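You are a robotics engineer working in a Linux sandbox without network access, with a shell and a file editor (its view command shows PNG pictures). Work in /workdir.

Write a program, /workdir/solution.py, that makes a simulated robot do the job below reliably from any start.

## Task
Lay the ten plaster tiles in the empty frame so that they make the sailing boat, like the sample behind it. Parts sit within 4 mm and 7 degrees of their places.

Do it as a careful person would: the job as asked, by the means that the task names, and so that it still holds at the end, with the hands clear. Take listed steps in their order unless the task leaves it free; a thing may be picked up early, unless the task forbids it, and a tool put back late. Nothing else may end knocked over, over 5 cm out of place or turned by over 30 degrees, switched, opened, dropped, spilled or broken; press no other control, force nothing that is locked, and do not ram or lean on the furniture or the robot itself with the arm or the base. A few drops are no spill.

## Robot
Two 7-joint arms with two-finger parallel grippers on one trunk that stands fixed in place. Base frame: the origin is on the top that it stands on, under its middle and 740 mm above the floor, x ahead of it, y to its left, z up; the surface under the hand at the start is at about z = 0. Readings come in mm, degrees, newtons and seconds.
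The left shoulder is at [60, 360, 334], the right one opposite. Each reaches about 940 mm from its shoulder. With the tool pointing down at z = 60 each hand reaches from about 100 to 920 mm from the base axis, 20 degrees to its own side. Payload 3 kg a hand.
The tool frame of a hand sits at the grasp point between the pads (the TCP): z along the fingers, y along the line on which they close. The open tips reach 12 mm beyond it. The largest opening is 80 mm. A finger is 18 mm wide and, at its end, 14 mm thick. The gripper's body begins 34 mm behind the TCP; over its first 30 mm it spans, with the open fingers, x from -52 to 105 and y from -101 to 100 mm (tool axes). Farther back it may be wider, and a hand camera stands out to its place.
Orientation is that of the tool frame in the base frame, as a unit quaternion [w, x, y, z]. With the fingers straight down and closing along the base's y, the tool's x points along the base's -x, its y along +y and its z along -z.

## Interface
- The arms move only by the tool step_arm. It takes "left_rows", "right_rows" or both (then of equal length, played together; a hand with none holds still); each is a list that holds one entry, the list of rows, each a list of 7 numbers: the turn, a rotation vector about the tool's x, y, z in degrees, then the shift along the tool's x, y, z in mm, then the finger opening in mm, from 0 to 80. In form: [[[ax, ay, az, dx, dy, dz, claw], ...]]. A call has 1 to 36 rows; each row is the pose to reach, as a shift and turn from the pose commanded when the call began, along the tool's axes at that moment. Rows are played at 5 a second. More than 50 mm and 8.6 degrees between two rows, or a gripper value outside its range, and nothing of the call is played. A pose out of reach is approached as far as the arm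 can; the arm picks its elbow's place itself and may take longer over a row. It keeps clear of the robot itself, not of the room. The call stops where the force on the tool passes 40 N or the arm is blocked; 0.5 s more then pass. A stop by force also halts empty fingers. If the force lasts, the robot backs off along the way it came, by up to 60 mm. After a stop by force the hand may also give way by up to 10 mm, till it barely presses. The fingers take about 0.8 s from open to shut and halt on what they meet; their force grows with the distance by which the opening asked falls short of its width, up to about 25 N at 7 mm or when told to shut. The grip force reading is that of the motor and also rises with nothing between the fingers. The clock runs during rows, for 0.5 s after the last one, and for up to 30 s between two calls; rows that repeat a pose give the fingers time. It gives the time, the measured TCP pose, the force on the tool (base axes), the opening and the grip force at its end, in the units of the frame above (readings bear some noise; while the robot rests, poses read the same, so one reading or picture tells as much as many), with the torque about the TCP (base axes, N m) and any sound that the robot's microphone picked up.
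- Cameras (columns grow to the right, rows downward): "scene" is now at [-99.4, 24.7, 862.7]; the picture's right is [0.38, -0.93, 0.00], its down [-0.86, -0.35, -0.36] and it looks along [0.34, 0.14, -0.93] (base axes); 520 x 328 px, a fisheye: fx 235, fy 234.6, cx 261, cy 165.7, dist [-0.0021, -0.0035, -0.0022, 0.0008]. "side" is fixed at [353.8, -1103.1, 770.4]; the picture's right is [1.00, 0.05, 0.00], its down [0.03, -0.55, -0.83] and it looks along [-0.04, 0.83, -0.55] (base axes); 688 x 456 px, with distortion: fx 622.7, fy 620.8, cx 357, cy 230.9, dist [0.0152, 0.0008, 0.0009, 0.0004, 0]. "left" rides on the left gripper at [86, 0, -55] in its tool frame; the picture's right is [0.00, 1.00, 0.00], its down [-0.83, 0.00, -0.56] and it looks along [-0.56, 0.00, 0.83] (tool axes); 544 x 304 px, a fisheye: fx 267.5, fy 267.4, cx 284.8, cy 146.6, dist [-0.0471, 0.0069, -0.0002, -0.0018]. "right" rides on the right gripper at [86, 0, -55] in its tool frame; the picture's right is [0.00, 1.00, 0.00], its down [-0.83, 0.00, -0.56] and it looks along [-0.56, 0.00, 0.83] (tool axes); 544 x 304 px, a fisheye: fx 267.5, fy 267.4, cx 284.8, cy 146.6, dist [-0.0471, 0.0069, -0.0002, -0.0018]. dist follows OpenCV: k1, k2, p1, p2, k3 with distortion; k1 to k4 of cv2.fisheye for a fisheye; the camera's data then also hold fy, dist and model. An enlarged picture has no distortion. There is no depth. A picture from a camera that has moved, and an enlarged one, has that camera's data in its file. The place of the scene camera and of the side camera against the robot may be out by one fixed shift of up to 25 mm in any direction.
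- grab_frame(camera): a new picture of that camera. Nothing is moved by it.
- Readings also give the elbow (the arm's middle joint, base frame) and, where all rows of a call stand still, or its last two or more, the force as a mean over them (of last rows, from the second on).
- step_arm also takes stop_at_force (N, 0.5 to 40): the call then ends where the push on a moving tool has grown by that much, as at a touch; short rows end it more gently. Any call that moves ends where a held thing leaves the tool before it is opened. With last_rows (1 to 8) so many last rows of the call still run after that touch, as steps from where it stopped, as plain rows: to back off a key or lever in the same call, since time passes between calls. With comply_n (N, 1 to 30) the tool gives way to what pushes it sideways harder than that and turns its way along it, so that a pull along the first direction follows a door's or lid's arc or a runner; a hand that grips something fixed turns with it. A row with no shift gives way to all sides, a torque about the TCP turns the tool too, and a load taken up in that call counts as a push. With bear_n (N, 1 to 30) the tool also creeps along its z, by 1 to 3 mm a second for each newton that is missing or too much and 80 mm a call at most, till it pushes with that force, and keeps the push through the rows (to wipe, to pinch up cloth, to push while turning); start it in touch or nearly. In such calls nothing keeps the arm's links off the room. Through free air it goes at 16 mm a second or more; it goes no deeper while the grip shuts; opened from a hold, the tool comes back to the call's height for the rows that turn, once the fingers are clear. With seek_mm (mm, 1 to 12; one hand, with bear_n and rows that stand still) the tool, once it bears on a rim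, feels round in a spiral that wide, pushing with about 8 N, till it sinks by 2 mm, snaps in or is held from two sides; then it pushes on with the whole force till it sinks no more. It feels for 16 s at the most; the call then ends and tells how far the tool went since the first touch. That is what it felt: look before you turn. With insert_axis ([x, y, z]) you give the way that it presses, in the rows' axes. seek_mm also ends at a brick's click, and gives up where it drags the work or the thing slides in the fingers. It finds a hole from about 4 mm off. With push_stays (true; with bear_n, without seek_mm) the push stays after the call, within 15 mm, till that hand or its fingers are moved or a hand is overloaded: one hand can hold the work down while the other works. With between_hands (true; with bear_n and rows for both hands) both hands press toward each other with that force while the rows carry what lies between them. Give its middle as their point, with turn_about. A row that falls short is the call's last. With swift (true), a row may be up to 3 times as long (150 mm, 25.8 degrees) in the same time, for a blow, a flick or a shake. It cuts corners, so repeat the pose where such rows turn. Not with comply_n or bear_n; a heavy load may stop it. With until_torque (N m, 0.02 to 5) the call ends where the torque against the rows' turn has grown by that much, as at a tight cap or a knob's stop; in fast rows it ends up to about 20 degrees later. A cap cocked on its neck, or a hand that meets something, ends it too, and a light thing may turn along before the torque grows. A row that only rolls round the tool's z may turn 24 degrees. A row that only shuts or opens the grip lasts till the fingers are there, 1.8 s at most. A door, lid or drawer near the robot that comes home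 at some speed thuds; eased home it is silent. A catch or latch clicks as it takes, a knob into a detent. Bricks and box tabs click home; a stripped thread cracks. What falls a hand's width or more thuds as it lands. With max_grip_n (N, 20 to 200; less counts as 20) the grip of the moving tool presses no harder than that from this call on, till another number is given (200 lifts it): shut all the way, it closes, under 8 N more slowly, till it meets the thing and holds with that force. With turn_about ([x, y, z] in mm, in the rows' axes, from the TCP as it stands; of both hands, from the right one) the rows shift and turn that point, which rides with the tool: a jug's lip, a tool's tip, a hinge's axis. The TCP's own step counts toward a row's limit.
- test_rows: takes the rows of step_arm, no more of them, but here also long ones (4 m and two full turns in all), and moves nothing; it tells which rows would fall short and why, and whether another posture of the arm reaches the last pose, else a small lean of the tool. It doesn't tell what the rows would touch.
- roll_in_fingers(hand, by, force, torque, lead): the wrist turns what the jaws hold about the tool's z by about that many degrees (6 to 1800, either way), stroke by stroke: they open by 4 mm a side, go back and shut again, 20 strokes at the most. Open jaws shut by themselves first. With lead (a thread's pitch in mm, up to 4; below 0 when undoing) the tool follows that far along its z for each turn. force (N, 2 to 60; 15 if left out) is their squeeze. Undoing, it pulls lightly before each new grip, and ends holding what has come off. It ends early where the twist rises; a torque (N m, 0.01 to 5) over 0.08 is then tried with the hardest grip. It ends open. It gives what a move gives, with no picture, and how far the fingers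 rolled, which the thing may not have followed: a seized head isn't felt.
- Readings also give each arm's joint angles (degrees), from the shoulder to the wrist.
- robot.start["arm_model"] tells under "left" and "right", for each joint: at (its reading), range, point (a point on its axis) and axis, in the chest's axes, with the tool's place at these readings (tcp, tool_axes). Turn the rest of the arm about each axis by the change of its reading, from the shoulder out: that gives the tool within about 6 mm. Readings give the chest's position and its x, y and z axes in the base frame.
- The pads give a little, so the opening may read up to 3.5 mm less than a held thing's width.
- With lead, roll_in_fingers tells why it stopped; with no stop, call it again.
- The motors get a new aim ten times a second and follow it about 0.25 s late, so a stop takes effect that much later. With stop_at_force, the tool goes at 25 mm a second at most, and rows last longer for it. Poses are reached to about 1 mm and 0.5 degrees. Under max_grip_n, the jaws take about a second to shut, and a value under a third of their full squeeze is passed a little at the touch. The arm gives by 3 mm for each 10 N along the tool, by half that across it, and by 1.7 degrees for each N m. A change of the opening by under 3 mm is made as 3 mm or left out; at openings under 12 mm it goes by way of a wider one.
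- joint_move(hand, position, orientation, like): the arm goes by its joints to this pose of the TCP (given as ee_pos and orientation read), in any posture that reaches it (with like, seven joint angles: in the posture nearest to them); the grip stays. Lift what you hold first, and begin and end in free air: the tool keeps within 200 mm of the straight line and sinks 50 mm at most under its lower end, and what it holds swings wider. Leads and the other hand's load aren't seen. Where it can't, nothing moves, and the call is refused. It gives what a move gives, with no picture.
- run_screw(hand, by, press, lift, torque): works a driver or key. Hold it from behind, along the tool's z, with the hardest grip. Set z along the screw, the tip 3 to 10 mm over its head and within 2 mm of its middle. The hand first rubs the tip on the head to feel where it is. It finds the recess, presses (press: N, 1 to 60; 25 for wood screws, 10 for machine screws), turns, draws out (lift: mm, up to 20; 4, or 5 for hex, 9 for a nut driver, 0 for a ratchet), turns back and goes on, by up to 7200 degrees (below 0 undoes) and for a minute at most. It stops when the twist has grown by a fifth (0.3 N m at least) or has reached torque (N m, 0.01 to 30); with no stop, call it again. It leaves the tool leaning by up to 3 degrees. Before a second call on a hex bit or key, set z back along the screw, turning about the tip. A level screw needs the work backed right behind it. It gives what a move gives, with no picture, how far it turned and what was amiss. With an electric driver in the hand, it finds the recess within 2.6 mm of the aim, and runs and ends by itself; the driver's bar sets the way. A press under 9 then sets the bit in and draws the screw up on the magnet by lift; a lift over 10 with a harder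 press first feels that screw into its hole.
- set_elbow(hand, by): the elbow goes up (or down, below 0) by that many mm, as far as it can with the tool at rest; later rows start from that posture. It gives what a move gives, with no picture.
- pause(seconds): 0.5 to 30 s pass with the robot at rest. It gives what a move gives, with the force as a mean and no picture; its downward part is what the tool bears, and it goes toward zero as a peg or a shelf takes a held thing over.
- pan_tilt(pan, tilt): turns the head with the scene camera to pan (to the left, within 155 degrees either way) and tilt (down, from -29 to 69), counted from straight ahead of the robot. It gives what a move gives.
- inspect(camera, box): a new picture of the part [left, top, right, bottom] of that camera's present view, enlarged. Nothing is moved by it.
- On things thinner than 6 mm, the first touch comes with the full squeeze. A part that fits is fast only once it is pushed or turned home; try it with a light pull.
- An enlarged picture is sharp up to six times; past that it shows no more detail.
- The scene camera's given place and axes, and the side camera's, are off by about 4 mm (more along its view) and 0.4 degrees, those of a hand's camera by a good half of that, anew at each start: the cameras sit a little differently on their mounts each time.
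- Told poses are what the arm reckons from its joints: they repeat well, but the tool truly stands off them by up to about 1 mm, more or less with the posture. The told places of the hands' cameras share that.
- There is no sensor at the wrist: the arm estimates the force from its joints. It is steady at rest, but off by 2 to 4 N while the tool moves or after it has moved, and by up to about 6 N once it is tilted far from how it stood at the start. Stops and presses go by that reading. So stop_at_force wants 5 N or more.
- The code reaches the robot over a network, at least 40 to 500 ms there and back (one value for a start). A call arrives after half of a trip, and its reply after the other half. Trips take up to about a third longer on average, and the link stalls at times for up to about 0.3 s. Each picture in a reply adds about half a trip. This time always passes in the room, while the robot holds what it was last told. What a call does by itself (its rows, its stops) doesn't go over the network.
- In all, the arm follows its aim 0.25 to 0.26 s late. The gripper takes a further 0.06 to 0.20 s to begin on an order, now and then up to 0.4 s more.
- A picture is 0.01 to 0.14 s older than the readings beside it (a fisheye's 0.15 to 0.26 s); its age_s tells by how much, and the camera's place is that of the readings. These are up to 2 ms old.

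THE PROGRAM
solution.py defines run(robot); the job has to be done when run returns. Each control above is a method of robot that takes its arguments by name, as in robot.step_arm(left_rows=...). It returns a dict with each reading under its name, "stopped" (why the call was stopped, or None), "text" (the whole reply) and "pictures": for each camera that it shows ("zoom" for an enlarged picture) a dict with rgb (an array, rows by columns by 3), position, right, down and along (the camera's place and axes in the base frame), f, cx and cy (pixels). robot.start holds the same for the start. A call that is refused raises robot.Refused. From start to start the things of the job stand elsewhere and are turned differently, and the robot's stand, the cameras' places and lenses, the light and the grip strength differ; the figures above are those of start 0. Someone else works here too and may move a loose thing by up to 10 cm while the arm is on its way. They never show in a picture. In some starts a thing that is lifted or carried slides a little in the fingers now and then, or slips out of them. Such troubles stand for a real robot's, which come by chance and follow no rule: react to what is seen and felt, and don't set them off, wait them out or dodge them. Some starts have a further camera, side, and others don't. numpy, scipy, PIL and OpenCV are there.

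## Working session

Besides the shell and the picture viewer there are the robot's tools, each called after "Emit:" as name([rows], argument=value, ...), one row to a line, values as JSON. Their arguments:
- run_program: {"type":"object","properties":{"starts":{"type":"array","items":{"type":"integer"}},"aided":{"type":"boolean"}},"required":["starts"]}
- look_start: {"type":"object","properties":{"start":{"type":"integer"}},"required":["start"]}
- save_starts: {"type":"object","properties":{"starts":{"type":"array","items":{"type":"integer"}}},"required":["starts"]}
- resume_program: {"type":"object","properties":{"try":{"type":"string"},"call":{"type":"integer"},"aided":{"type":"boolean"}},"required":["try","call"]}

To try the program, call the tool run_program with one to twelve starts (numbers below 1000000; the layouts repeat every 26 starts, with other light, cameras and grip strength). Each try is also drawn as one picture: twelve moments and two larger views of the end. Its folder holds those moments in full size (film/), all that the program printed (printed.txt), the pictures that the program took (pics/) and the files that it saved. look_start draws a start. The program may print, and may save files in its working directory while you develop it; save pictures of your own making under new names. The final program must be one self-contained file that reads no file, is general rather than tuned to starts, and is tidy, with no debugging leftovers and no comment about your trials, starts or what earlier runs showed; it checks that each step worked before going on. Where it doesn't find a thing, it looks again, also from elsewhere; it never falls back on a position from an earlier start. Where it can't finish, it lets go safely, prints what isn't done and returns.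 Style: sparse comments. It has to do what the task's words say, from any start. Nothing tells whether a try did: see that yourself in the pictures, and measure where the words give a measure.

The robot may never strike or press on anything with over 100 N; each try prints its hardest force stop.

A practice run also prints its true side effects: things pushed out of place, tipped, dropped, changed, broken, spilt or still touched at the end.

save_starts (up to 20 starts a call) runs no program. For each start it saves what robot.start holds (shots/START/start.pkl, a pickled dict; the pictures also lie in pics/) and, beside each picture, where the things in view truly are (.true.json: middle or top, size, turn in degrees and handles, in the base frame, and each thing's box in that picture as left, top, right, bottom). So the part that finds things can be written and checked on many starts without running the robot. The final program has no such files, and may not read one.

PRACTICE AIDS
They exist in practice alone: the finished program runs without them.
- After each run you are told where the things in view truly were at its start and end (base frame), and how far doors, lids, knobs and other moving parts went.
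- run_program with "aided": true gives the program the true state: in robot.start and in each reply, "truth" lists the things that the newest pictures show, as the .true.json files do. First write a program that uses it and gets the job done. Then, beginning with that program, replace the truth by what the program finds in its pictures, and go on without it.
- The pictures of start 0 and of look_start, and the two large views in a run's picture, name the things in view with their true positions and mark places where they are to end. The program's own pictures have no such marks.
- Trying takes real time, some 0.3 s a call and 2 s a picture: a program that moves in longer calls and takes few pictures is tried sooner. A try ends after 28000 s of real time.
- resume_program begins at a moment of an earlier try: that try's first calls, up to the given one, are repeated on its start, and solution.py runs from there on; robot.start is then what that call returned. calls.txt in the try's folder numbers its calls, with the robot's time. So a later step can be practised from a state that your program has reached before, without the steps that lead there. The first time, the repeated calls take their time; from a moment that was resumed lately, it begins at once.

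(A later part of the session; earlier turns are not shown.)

View /workdir/v.png

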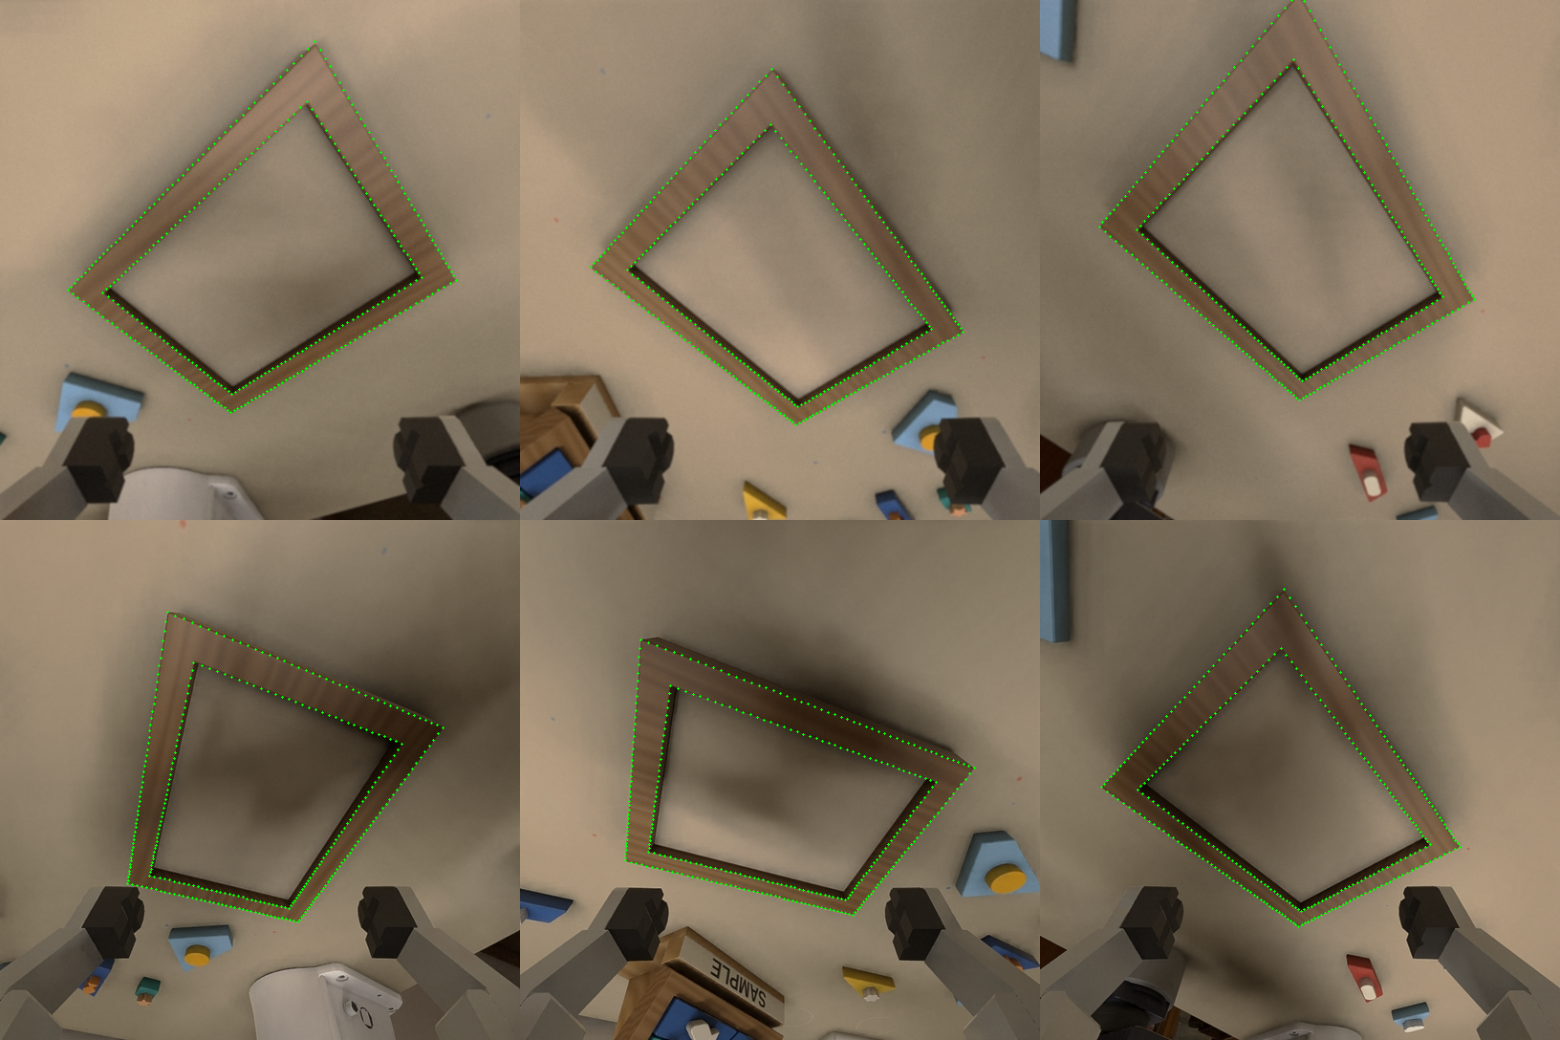

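```bash
cd /workdir && ls && cat build.sh && cat src/p0_parts.py && cat src/p1_vision.py
```

```text
ba.py
build.sh
col1.py
dev
exp1.py
exp2.py
exp3.py
mont.py
o1.txt
o2.txt
part.py
pics
runs
shots
solution.py
src
start0
t1.py
t10.py
t11.py
t12.py
t2.py
t3.py
t4.py
t5.py
t6.py
t7.py
t8.py
t9.py
tab.py
v.png
v2.png
cd /workdir; cat src/p*.py dev/tail.py > solution.py; python -c "import ast;ast.parse(open('solution.py').read())" && wc -l solution.py
"""Lay the ten tiles of the sailing-boat mosaic in the empty frame (mm, degrees, base frame)."""
from collections import Counter
from functools import lru_cache
from itertools import product

import cv2
import numpy as np
from scipy.ndimage import gaussian_filter1d
from scipy.optimize import least_squares
from scipy.sparse import csr_matrix
from scipy.sparse.csgraph import dijkstra
from scipy.spatial.distance import cdist
from scipy.spatial.transform import Rotation


# ---------------------------------------------------------------- poses and polygons

def rot(axis, deg):
    a = np.radians(np.asarray(deg, float))
    R = np.zeros(a.shape + (3, 3))
    i, j = (axis + 1) % 3, (axis + 2) % 3
    R[..., axis, axis] = 1
    R[..., i, i] = R[..., j, j] = np.cos(a)
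    R[..., j, i] = np.sin(a)
    R[..., i, j] = -np.sin(a)
    return R


def pose(p=(0, 0, 0), R=np.eye(3)):
    T = np.eye(4)
    T[:3, :3], T[:3, 3] = R, p
    return T


def flat(x, y, yaw, z=0.0):
    return pose((x, y, z), rot(2, yaw))


def twist(v):
    return pose(v[:3], Rotation.from_rotvec(v[3:], degrees=True).as_matrix())


def untwist(T):
    return np.r_[T[:3, 3], Rotation.from_matrix(T[:3, :3]).as_rotvec(degrees=True)]


def carry(T, P):
    return np.asarray(P, float) @ T[:3, :3].T + T[:3, 3]


def raised(T, dz):
    return pose((0, 0, dz)) @ T


def yaw_of(T):
    return np.degrees(np.arctan2(T[1, 0], T[0, 0]))


def tilt_of(T):
    return np.degrees(np.arccos(min(1.0, abs(T[2, 2]))))


def wrap(deg):
    return (np.asarray(deg) + 180) % 360 - 180


def unit(v):
    return v / np.maximum(np.linalg.norm(v, axis=-1, keepdims=True), 1e-9)


def at_height(xy, z):
    return np.c_[xy, np.full(len(xy), float(z))]


def rect(half_x, half_y):
    return np.array([(-1, -1), (1, -1), (1, 1), (-1, 1)]) * np.array([half_x, half_y], float)


def normals(poly):
    return unit(np.roll(poly, -1, 0) - poly)[:, ::-1] * (1, -1)


def grown(poly, by):
    n = normals(poly)
    m = np.roll(n, 1, 0)
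    return poly + by * (n + m) / (1 + (n * m).sum(1))[:, None]


def hull(points):
    return cv2.convexHull(np.float32(points))[:, 0].astype(float)


def outside(poly, xy):
    """How far points lie outside a convex polygon (below zero inside)."""
    n = normals(poly)
    return (np.asarray(xy)[..., :2] @ n.T - (n * poly).sum(1)).max(-1)


def gap_between(a, b):
    """Clearance of two convex polygons (below zero where they overlap)."""
    return max(((q @ normals(p).T).min(0) - (normals(p) * p).sum(1)).max() for p, q in ((a, b), (b, a)))


def along_outline(poly, step, trim):
    """Points spread along the sides, with the sides' outward normals."""
    points, outs = [], []
    for a, b, n in zip(poly, np.roll(poly, -1, 0), normals(poly)):
        length = np.linalg.norm(b - a)
        t = np.linspace(trim, length - trim, max(2, int((length - 2 * trim) / step) + 1)) / length
        points.append(a + t[:, None] * (b - a))
        outs.append(np.tile(n, (len(t), 1)))
    return np.vstack(points), np.vstack(outs)


def grid(poly, step):
    lo, hi = poly.min(0), poly.max(0)
    return np.array(list(product(np.arange(lo[0], hi[0], step), np.arange(lo[1], hi[1], step))))


# A solid is a convex prism: pose, outline, and its two ends along z. ACROSS lays that z along x.
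ACROSS = pose(R=np.eye(3)[:, [1, 2, 0]])


def distance_to(solid, P):
    T, poly, low, high = solid
    local = (P - T[:3, 3]) @ T[:3, :3]
    a, b = outside(poly, local), np.maximum(low - local[..., 2], local[..., 2] - high)
    return np.where((a > 0) & (b > 0), np.hypot(a, b), np.maximum(a, b))


# ---------------------------------------------------------------- the parts

SLAB, RELIEF, CHAMFER, JOINT = 14.0, 24.0, 0.55, 1.06
FLOOR, RIM = 12.0, 24.0
FRAME_OUT, FRAME_IN = rect(101, 80), rect(84.6, 63.6)
CLOUD = np.array([(-19.6, -2.3), (-18.2, -7.7), (-12.5, -10.3), (13.5, -10.3), (17.8, -7.5), (19.6, -2.8),
                  (15.7, 3.5), (7.8, 7.7), (-2.3, 10.3), (-9.3, 8.8), (-18.3, 1.5)])
FISH = np.array([(17.7, 0), (16.4, 2.9), (4.8, 8.3), (0.2, 7.9), (-8.8, 3.1), (-17.3, 7), (-17.3, -7),
                 (-8.8, -3.1), (0.2, -7.9), (4.8, -8.3), (16.4, -2.9)])
HEART = np.array([(0, -11), (10.8, 1), (11.6, 6), (8.7, 10), (4, 10.8), (0, 8.3), (-4, 10.8), (-8.7, 10),
                  (-11.6, 6), (-10.8, 1)])
SHELL = np.array([(-1.3, -8.4), (1.3, -8.4), (9, 0.5), (8.6, 3.8), (3.8, 8.7), (-3.8, 8.7), (-8.6, 3.8), (-9, 0.5)])
CABIN = np.array([(-20.5, 0), (-18.5, -5.2), (-13, -7.5), (13, -7.5), (18.5, -5.2), (20.5, 0), (18.5, 5.2),
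                  (13, 7.5), (-13, 7.5), (-18.5, 5.2)])


def rosette(corners, outer, inner):
    a = np.radians(90 + np.arange(2 * corners) * 180 / corners)
    return np.c_[np.cos(a), np.sin(a)] * np.tile([outer, inner], corners)[:, None]


class Tile:
    """A slab with a relief on top; its origin is under the middle of the relief."""

    def __init__(self, name, colour, cell, relief_colour, relief, middle):
        self.name, self.colour, self.relief_colour = name, colour, relief_colour
        self.outline = grown(np.array(cell, float), -JOINT / 2) - middle
        self.relief, self.knob = relief, hull(relief)
        self.home = pose((*middle, FLOOR))
        self.size = np.linalg.norm(self.outline, axis=1).max()
        self.rims = [(self.outline, SLAB)]

        inner = grid(self.outline, 5.0)
        self.face = inner[(outside(self.outline, inner) < -1.5) & (outside(self.knob, inner) > 2)]
        self.top = np.array([p for p in grid(relief, 3.0) if cv2.pointPolygonTest(np.float32(relief), tuple(p), True) > 1.2])
        self.edge, self.out = along_outline(self.outline, 5, 2)

    def marks(self, lean):
        """Points that must (or must not) show a colour to an eye that is lean aside for each mm up."""
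        z = np.where(self.out @ lean > 0, 1, SLAB)
        face = np.vstack([self.face, self.edge - 1.5 * self.out])
        face = face[(outside(self.knob, face + 5 * lean) > 1) & (outside(self.knob, face + 10 * lean) > 1)]
        foot = np.c_[self.edge - 1.5 * self.out, z][z < SLAB]
        return [(np.vstack([at_height(face, SLAB), foot]), self.colour, True),
                (at_height(self.top, RELIEF), self.relief_colour, True),
                (np.c_[self.edge + 2.5 * self.out, z], self.colour, False)]

    def solids(self, T):
        return [(T, self.outline, 0, SLAB), (T, self.knob, SLAB, RELIEF)]


def boat():
    def sea(x):
        return x, -35 + x * 3 / 84

    def deck(x):
        return x, -7.65 + x * 2.5 / 84

    top, fold = (8, 63), (-24, 26.85)
    return [
        Tile('orange-fish sea tile', 'navy', [sea(-84), (-84, -63), (-14, -63), sea(4)], 'orange', FISH * 0.89, (-44.1, -49.2)),
        Tile('white-fish sea tile', 'navy', [sea(4), (-14, -63), (84, -63), sea(84)], 'white', FISH, (39.6, -48.6)),
        Tile('shell wave tile', 'green', [deck(-84), sea(-84), sea(-36), deck(-56)], 'white', SHELL, (-64.8, -24.3)),
        Tile('star wave tile', 'green', [deck(58), sea(36), sea(84), deck(84)], 'peach', rosette(5, 10.2, 5.9), (65.1, -20.6)),
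        Tile('hull tile', 'red', [deck(-56), sea(-36), sea(36), deck(58)], 'white', CABIN, (0.5, -20.4)),
        Tile('small-cloud sky tile', 'sky', [(-84, 31), deck(-84), deck(-56), fold], 'white', CLOUD * 0.787, (-61.4, 12.8)),
        Tile('large-cloud sky tile', 'sky', [(-84, 63), (-84, 31), fold, top], 'white', CLOUD, (-44.7, 48.0)),
        Tile('sun sky tile', 'sky', [top, deck(58), deck(84), (84, 63)], 'yellow', rosette(8, 13.9, 13.9), (56.5, 34.1)),
        Tile('heart sail tile', 'white', [top, deck(-56), deck(8)], 'red', HEART, (-11.2, 11.5)),
        Tile('flower sail tile', 'yellow', [top, deck(8), deck(58)], 'white', rosette(6, 10.1, 8.2), (25.2, 10.3))]


TILES = boat()


class Frame:
    size = 129.0
    rims = [(FRAME_OUT, RIM), (FRAME_IN[::-1], RIM)]
    on = np.vstack([along_outline(grown(FRAME_IN, by), step, 0)[0] for by, step in ((2.5, 20), (8, 10), (13.5, 20))])
    beside = along_outline(grown(FRAME_OUT, 4), 12, 0)

    @staticmethod
    def marks(lean):
        xy, out = Frame.beside
        return [(at_height(Frame.on, RIM), 'wood', True), (np.c_[xy, np.where(out @ lean > 0, 0, RIM)], 'wood', False)]


class Sample:
    size = 100.0
    plaque = pose((0, -6, 105), rot(0, 60))
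    profile = np.array([(-68, 0), (66, 0), (66, 15), (38, 175), (16, 186), (-9, 175), (-68, 74)], float)

    @staticmethod
    def marks(_):
        return [(np.vstack([carry(Sample.plaque @ tile.home, at_height(tile.face[::2], SLAB))
                            for tile in TILES if tile.colour == colour]), colour, True)
                for colour in ('sky', 'navy', 'red', 'yellow', 'green')]

    @staticmethod
    def solid(T):
        return T @ ACROSS, Sample.profile, -101, 101




# ---------------------------------------------------------------- pictures

class View:
    """One picture with its camera; fix corrects the camera's told pose."""

    def __init__(self, picture, fix=np.eye(4)):
        self.rgb = np.float32(picture['rgb'])
        u, _, w = np.linalg.svd(np.array([picture[k] for k in ('right', 'down', 'along')], float).T)
        self.told = pose(picture['position'], u @ w)
        self.T = self.told @ fix
        self.f = np.array([picture['f'], picture.get('fy', picture['f'])])
        self.centre = np.array([picture['cx'], picture['cy']])
        self.model, self.k = picture.get('model'), picture.get('dist')

    @property
    def eye(self):
        return self.T[:3, 3]

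    def project(self, P):
        X = (np.asarray(P, float) - self.eye) @ self.T[:3, :3]
        xy, z, k = X[..., :2], X[..., 2:], self.k
        if self.model == 'fisheye':
            r = np.maximum(np.linalg.norm(xy, axis=-1, keepdims=True), 1e-9)
            a = np.minimum(np.arctan2(r, z), 1.45)
            xy = xy / r * a * (1 + k[0] * a ** 2 + k[1] * a ** 4 + k[2] * a ** 6 + k[3] * a ** 8)
        else:
            xy = xy / np.maximum(z, 1e-3)
            if k is not None:
                r2 = (xy ** 2).sum(-1, keepdims=True)
                xy = xy * (1 + k[0] * r2 + k[1] * r2 ** 2)
        return self.centre + self.f * xy

    def shows(self, P, border=2):
        uv = self.project(P)
        return ((uv > border) & (uv < np.array(self.rgb.shape[1::-1]) - 1 - border)).all(-1)

    def colours(self, P):
        uv = np.float32(self.project(P))
        return cv2.remap(self.rgb, uv[..., 0], uv[..., 1], cv2.INTER_LINEAR, borderMode=cv2.BORDER_REPLICATE)


def hidden(eye, P, solids):
    """Which points have one of the convex prisms between them and the eye."""
    out = np.zeros(len(P), bool)
    for T, poly, low, high in solids:
        back = np.linalg.inv(T)
        a, b, side = carry(back, eye), carry(back, P), normals(poly)
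        n = np.vstack([at_height(side, 0), (0, 0, 1), (0, 0, -1)])
        room = np.r_[(side * poly).sum(1), high, -low] - n @ a
        rate = (b - a) @ n.T
        rate[np.abs(rate) < 1e-9] = 1e-9
        t = room / rate
        enter, leave = np.where(rate < 0, t, 0).max(1), np.where(rate > 0, t, 1).min(1)
        out |= (enter < leave) & (enter < 0.995)
    return out


# Colours against the table top: red less green, blue less green, their spread, log brightness, its spread.
PALETTE = {'table': (0, 0, 0.045, -0.05, 0.3), 'wood': (0.2, -0.07, 0.075, -0.4, 0.3),
           'white': (-0.06, 0.09, 0.06, 0.3, 0.3), 'peach': (0.22, -0.11, 0.08, 0.1, 0.3),
           'red': (0.64, 0.06, 0.16, -0.4, 0.5), 'navy': (-0.28, 0.66, 0.15, -0.5, 0.45),
           'sky': (-0.26, 0.35, 0.1, 0, 0.4), 'green': (-0.55, 0.17, 0.15, -0.4, 0.5),
           'yellow': (0.19, -0.58, 0.14, -0.1, 0.4), 'orange': (0.44, -0.4, 0.12, -0.1, 0.4)}


def tint(rgb, ground):
    c = (rgb + 2) / (ground + 2)
    mean = c.mean(-1)
    return (c[..., 0] - c[..., 1]) / mean, (c[..., 2] - c[..., 1]) / mean, np.log(mean)


def classify(rgb, ground):
    u, v, light = tint(rgb, ground)
    odds = {name: np.exp(-((u - a) ** 2 + (v - b) ** 2) / (2 * s * s) - (light - c) ** 2 / (2 * t * t))
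            for name, (a, b, s, c, t) in PALETTE.items()}
    total = sum(odds.values()) + 0.01
    # In shade, white looks like the table and peach like wood.
    odds['white'] += 0.2 * odds['table']
    odds['peach'] += 0.5 * odds['wood']
    return {name: np.float32(p / total) for name, p in odds.items()}


class Chart:
    """A view laid flat on the plane of the slab tops, with each colour's likelihood."""

    def __init__(self, view, low, high, cell, blind=(), height=SLAB):
        self.view, self.low, self.cell, self.height = view, np.array(low, float), cell, height
        x, y = np.meshgrid(*(np.arange(a, b, cell) for a, b in zip(low, high)), indexing='ij')
        P = np.dstack([x, y, np.full_like(x, height)])
        self.rgb = cv2.GaussianBlur(view.colours(P), (0, 0), 0.7)
        self.seen = view.shows(P)
        if blind:
            coarse = P[::3, ::3]
            shade = hidden(view.eye, coarse.reshape(-1, 3), blind).reshape(coarse.shape[:2])
            self.seen &= ~np.kron(shade, np.ones((3, 3), bool))[:len(x), :x.shape[1]]
        self.ground = self.table_colour()
        self.maps = {name: p * self.seen for name, p in classify(self.rgb, self.ground).items()}

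    def table_colour(self):
        small, seen = self.rgb[::4, ::4], self.seen[::4, ::4]
        if seen.sum() < 20:
            return np.full_like(self.rgb, 128)
        u, v, light = tint(small, np.ones(3))
        beige = seen & (u > -0.05) & (u < 0.3) & (v < 0.02) & (v > -0.4) & (light > np.median(light[seen]) - 0.35)
        usual = ground = np.median(small[beige if beige.sum() > 20 else seen], 0)
        for _ in range(2):
            u, v, light = tint(small, ground)
            w = np.float32(seen * np.exp(-(u * u + v * v) / (2 * 0.045 ** 2) - light ** 2 / (2 * 0.4 ** 2)))[..., None]
            total = cv2.GaussianBlur(np.dstack([small * w, w]), (0, 0), 7 / self.cell)
            ground = (total[..., :3] + 0.01 * usual) / (total[..., 3:] + 0.01)
        return cv2.resize(np.float32(ground), self.rgb.shape[1::-1])

    def cells(self, P):
        eye = self.view.eye
        xy = eye[:2] + (P[..., :2] - eye[:2]) * (eye[2] - self.height) / (eye[2] - P[..., 2:])
        ij = np.rint((xy - self.low) / self.cell).astype(int)
        return tuple(np.clip(ij[..., k], 0, self.seen.shape[k] - 1) for k in (0, 1))

    def place(self, i, j, z):
        eye = self.view.eye
        return eye[:2] + (self.low + self.cell * np.array([i, j]) - eye[:2]) * (eye[2] - z) / (eye[2] - self.height)

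    def scores(self, thing, xy, z, yaws, reach, step):
        """For each turn, the best match of the colour marks on a grid of places: score, xy, yaw."""
        shifts = np.arange(-reach, reach + 0.01, step)
        places = at_height(np.array(list(product(shifts, shifts))) + xy, z)
        lean = (self.view.eye - (*xy, z)) / (self.view.eye[2] - z - SLAB)
        for yaw in yaws:
            R, score = rot(2, yaw), 1.0
            for points, colour, wanted in thing.marks((lean @ R)[:2]):
                ij = self.cells(points @ R.T + places[:, None])
                share = self.maps[colour][ij].sum(-1) / np.maximum(self.seen[ij].sum(-1), 0.6 * len(points))
                score = score * (share if wanted else (1 - share) ** 2)
            yield score.max(), places[score.argmax(), :2], yaw

    def match(self, thing, xy, yaw=0.0, reach=9, swing=180, z=0.0):
        """The best few poses by colour, each with its score."""
        step, turn = max(3.0, reach / 6), min(10, 600 / thing.size)
        rough = self.scores(thing, xy, z, yaw + np.arange(-swing, swing + 0.01, turn), reach, step)
        rough, found = sorted(rough, key=lambda m: -m[0]), []
        for score, xy, yaw in rough:
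            if len(found) < 3 and score > 0.6 * rough[0][0] and all(abs(wrap(yaw - yaw_of(T))) > 25 for _, T in found):
                fine = self.scores(thing, xy, z, yaw + np.linspace(-turn, turn, 7), step, step / 3)
                score, xy, yaw = max(fine, key=lambda m: m[0])
                found.append((score, flat(*xy, yaw, z)))
        return found

    def blur(self, colour, mm):
        return cv2.GaussianBlur(self.maps[colour], (0, 0), mm / self.cell)

    def peaks(self, heat, count, apart, floor):
        for _ in range(count):
            i, j = np.unravel_index(heat.argmax(), heat.shape)
            if heat[i, j] < floor:
                return
            cv2.circle(heat, (int(j), int(i)), int(apart / self.cell), 0, -1)
            yield i, j

    def tile_guesses(self, tile, z=0.0):
        heat = self.blur(tile.relief_colour, 4) * self.blur(tile.colour, 11) * (1 - self.blur('table', 4))
        return [m for i, j in self.peaks(heat, 4, 22, 0.02) for m in self.match(tile, self.place(i, j, z + RELIEF), z=z)]

    def frame_guesses(self):
        a = np.hypot(*np.ogrid[-110:110:self.cell, -110:110:self.cell])
        ring = np.float32((a > 64) & (a < 110))
        heat = cv2.filter2D(self.maps['wood'], -1, ring / ring.sum(), borderType=cv2.BORDER_CONSTANT)
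        return [m for i, j in self.peaks(heat, 3, 70, 0.1) for m in self.match(Frame, self.place(i, j, RIM), 0, 24, 90)]

    def sample_guesses(self):
        heat = (self.blur('sky', 40) * self.blur('navy', 50) * self.blur('red', 35) * self.blur('yellow', 35)) ** 0.25
        return [m for i, j in self.peaks(heat, 3, 90, 0.01) for m in self.match(Sample, self.place(i, j, 115), -90, 48, 60)]


def edge_rays(view, thing, T, reach, blind):
    """Where the picture shows the thing's top edges: model points, their directions, and the rays to what is seen."""
    found = []
    for poly, z in thing.rims:
        xy, out = along_outline(poly, max(2.5, thing.size / 25), 4.5)
        eye = carry(np.linalg.inv(T), view.eye)
        lean = ((eye[:2] - xy) * out).sum(1) / (eye[2] - z)
        X, N = at_height(xy, z - CHAMFER), at_height(out, 0)
        X[lean < -1] += CHAMFER * ((0, 0, 1) - N[lean < -1])
        found.append((X, N, lean))
    X, N, lean = (np.concatenate(part) for part in zip(*found))
    D = np.cross((0, 0, 1), N)
    P, out, run = carry(T, X), N @ T[:3, :3].T, D @ T[:3, :3].T
    uv = view.project(P)
    along, across = view.project(P + run) - uv, view.project(P + out) - uv
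    scale = np.abs(along[:, 0] * across[:, 1] - along[:, 1] * across[:, 0]) / np.maximum(np.linalg.norm(along, axis=1), 1e-6)
    keep = view.shows(P, 5) & (scale > 0.3)
    for side in (-1, 1):
        keep &= ~hidden(view.eye, P + side * (0.6 + reach / 2) * out, blind)
    # A side face that is only a few pixels wide blurs into the edge.
    facing = lean > 0.03
    keep &= ~facing | (lean * 11 * scale > 3)
    if keep.sum() < 4:
        return None
    X, D, P, out, run, scale, facing = (a[keep] for a in (X, D, P, out, run, scale, facing))

    step = np.maximum(0.5 / scale, reach / 40)
    k = np.arange(-48, 49)
    line = P[:, None] + (step[:, None] * k)[..., None] * out[:, None]
    profile = np.mean([view.colours(line + t * run[:, None]) for t in np.linspace(-1.2, 1.2, 7)], 0)
    light = profile.mean(-1) + 8
    falls = -gaussian_filter1d(np.log(light), 1.7, axis=1, order=1)
    hue = np.linalg.norm(gaussian_filter1d(profile / light[..., None], 1.7, axis=1, order=1), axis=-1)
    power = np.where(facing[:, None], falls, np.hypot(hue, 0.3 * falls))
    span = np.maximum(reach / step, 4)[:, None]
    peak = (power >= np.roll(power, 1, 1)) & (power > np.roll(power, -1, 1)) & (np.abs(k) <= span)
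    rank = np.where(peak, power * np.exp(-0.5 * (k / span) ** 2), 0)
    i, rows = np.clip(rank.argmax(1), 1, len(k) - 2), np.arange(len(P))
    a, b, c = (power[rows, i + d] for d in (-1, 0, 1))
    offset = (k[i] + np.clip(0.5 * (a - c) / np.minimum(a - 2 * b + c, -1e-9), -1, 1)) * step
    rays = unit(P + offset[:, None] * out - view.eye)
    noise = np.hypot(0.1, 0.25 / scale)
    return X, D, rays, np.tile(view.eye, (len(X), 1)), noise, rank.max(1) > 0.003


def fit(views, thing, T0, spread, reaches=(3, 1.5, 0.8), blind=()):
    """Pose from the top edges, near T0 by the given spreads: pose, share of edges that agree, its uncertainty."""
    x, spread = np.zeros(6), np.array(spread, float)
    share, doubt = 0.0, spread
    for reach in reaches:
        T = T0 @ twist(x)
        own = [(T, thing.knob, SLAB, RELIEF)] if isinstance(thing, Tile) else []
        parts = [edge_rays(view, thing, T, reach, list(blind) + own) for view in views]
        parts = [part for part in parts if part]
        if not parts:
            return T0, 0.0, spread
        X, D, rays, eyes, noise, good = (np.concatenate(part) for part in zip(*parts))

        def misses(x):
            T = T0 @ twist(x)
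            sight = carry(T, X) - eyes
            return (unit(np.cross(sight, D @ T[:3, :3].T)) * rays).sum(1) * np.linalg.norm(sight, axis=1)

        for width in (1.0, 0.6, 0.35, 0.25):
            r = misses(x)
            J = np.stack([(misses(x + 1e-3 * e) - r) / 1e-3 for e in np.eye(6)], 1)
            w = good / (1 + (r / np.maximum(width * reach, noise)) ** 2) ** 2 / (3 * noise) ** 2
            H = J.T @ (J * w[:, None]) + np.diag(spread ** -2)
            x -= np.linalg.solve(H, J.T @ (w * r) + x / spread ** 2)
        share = np.mean(good & (np.abs(misses(x)) < 2.2 * noise))
        doubt = np.sqrt(np.diag(np.linalg.inv(H)))
    return T0 @ twist(x), share, doubt
```

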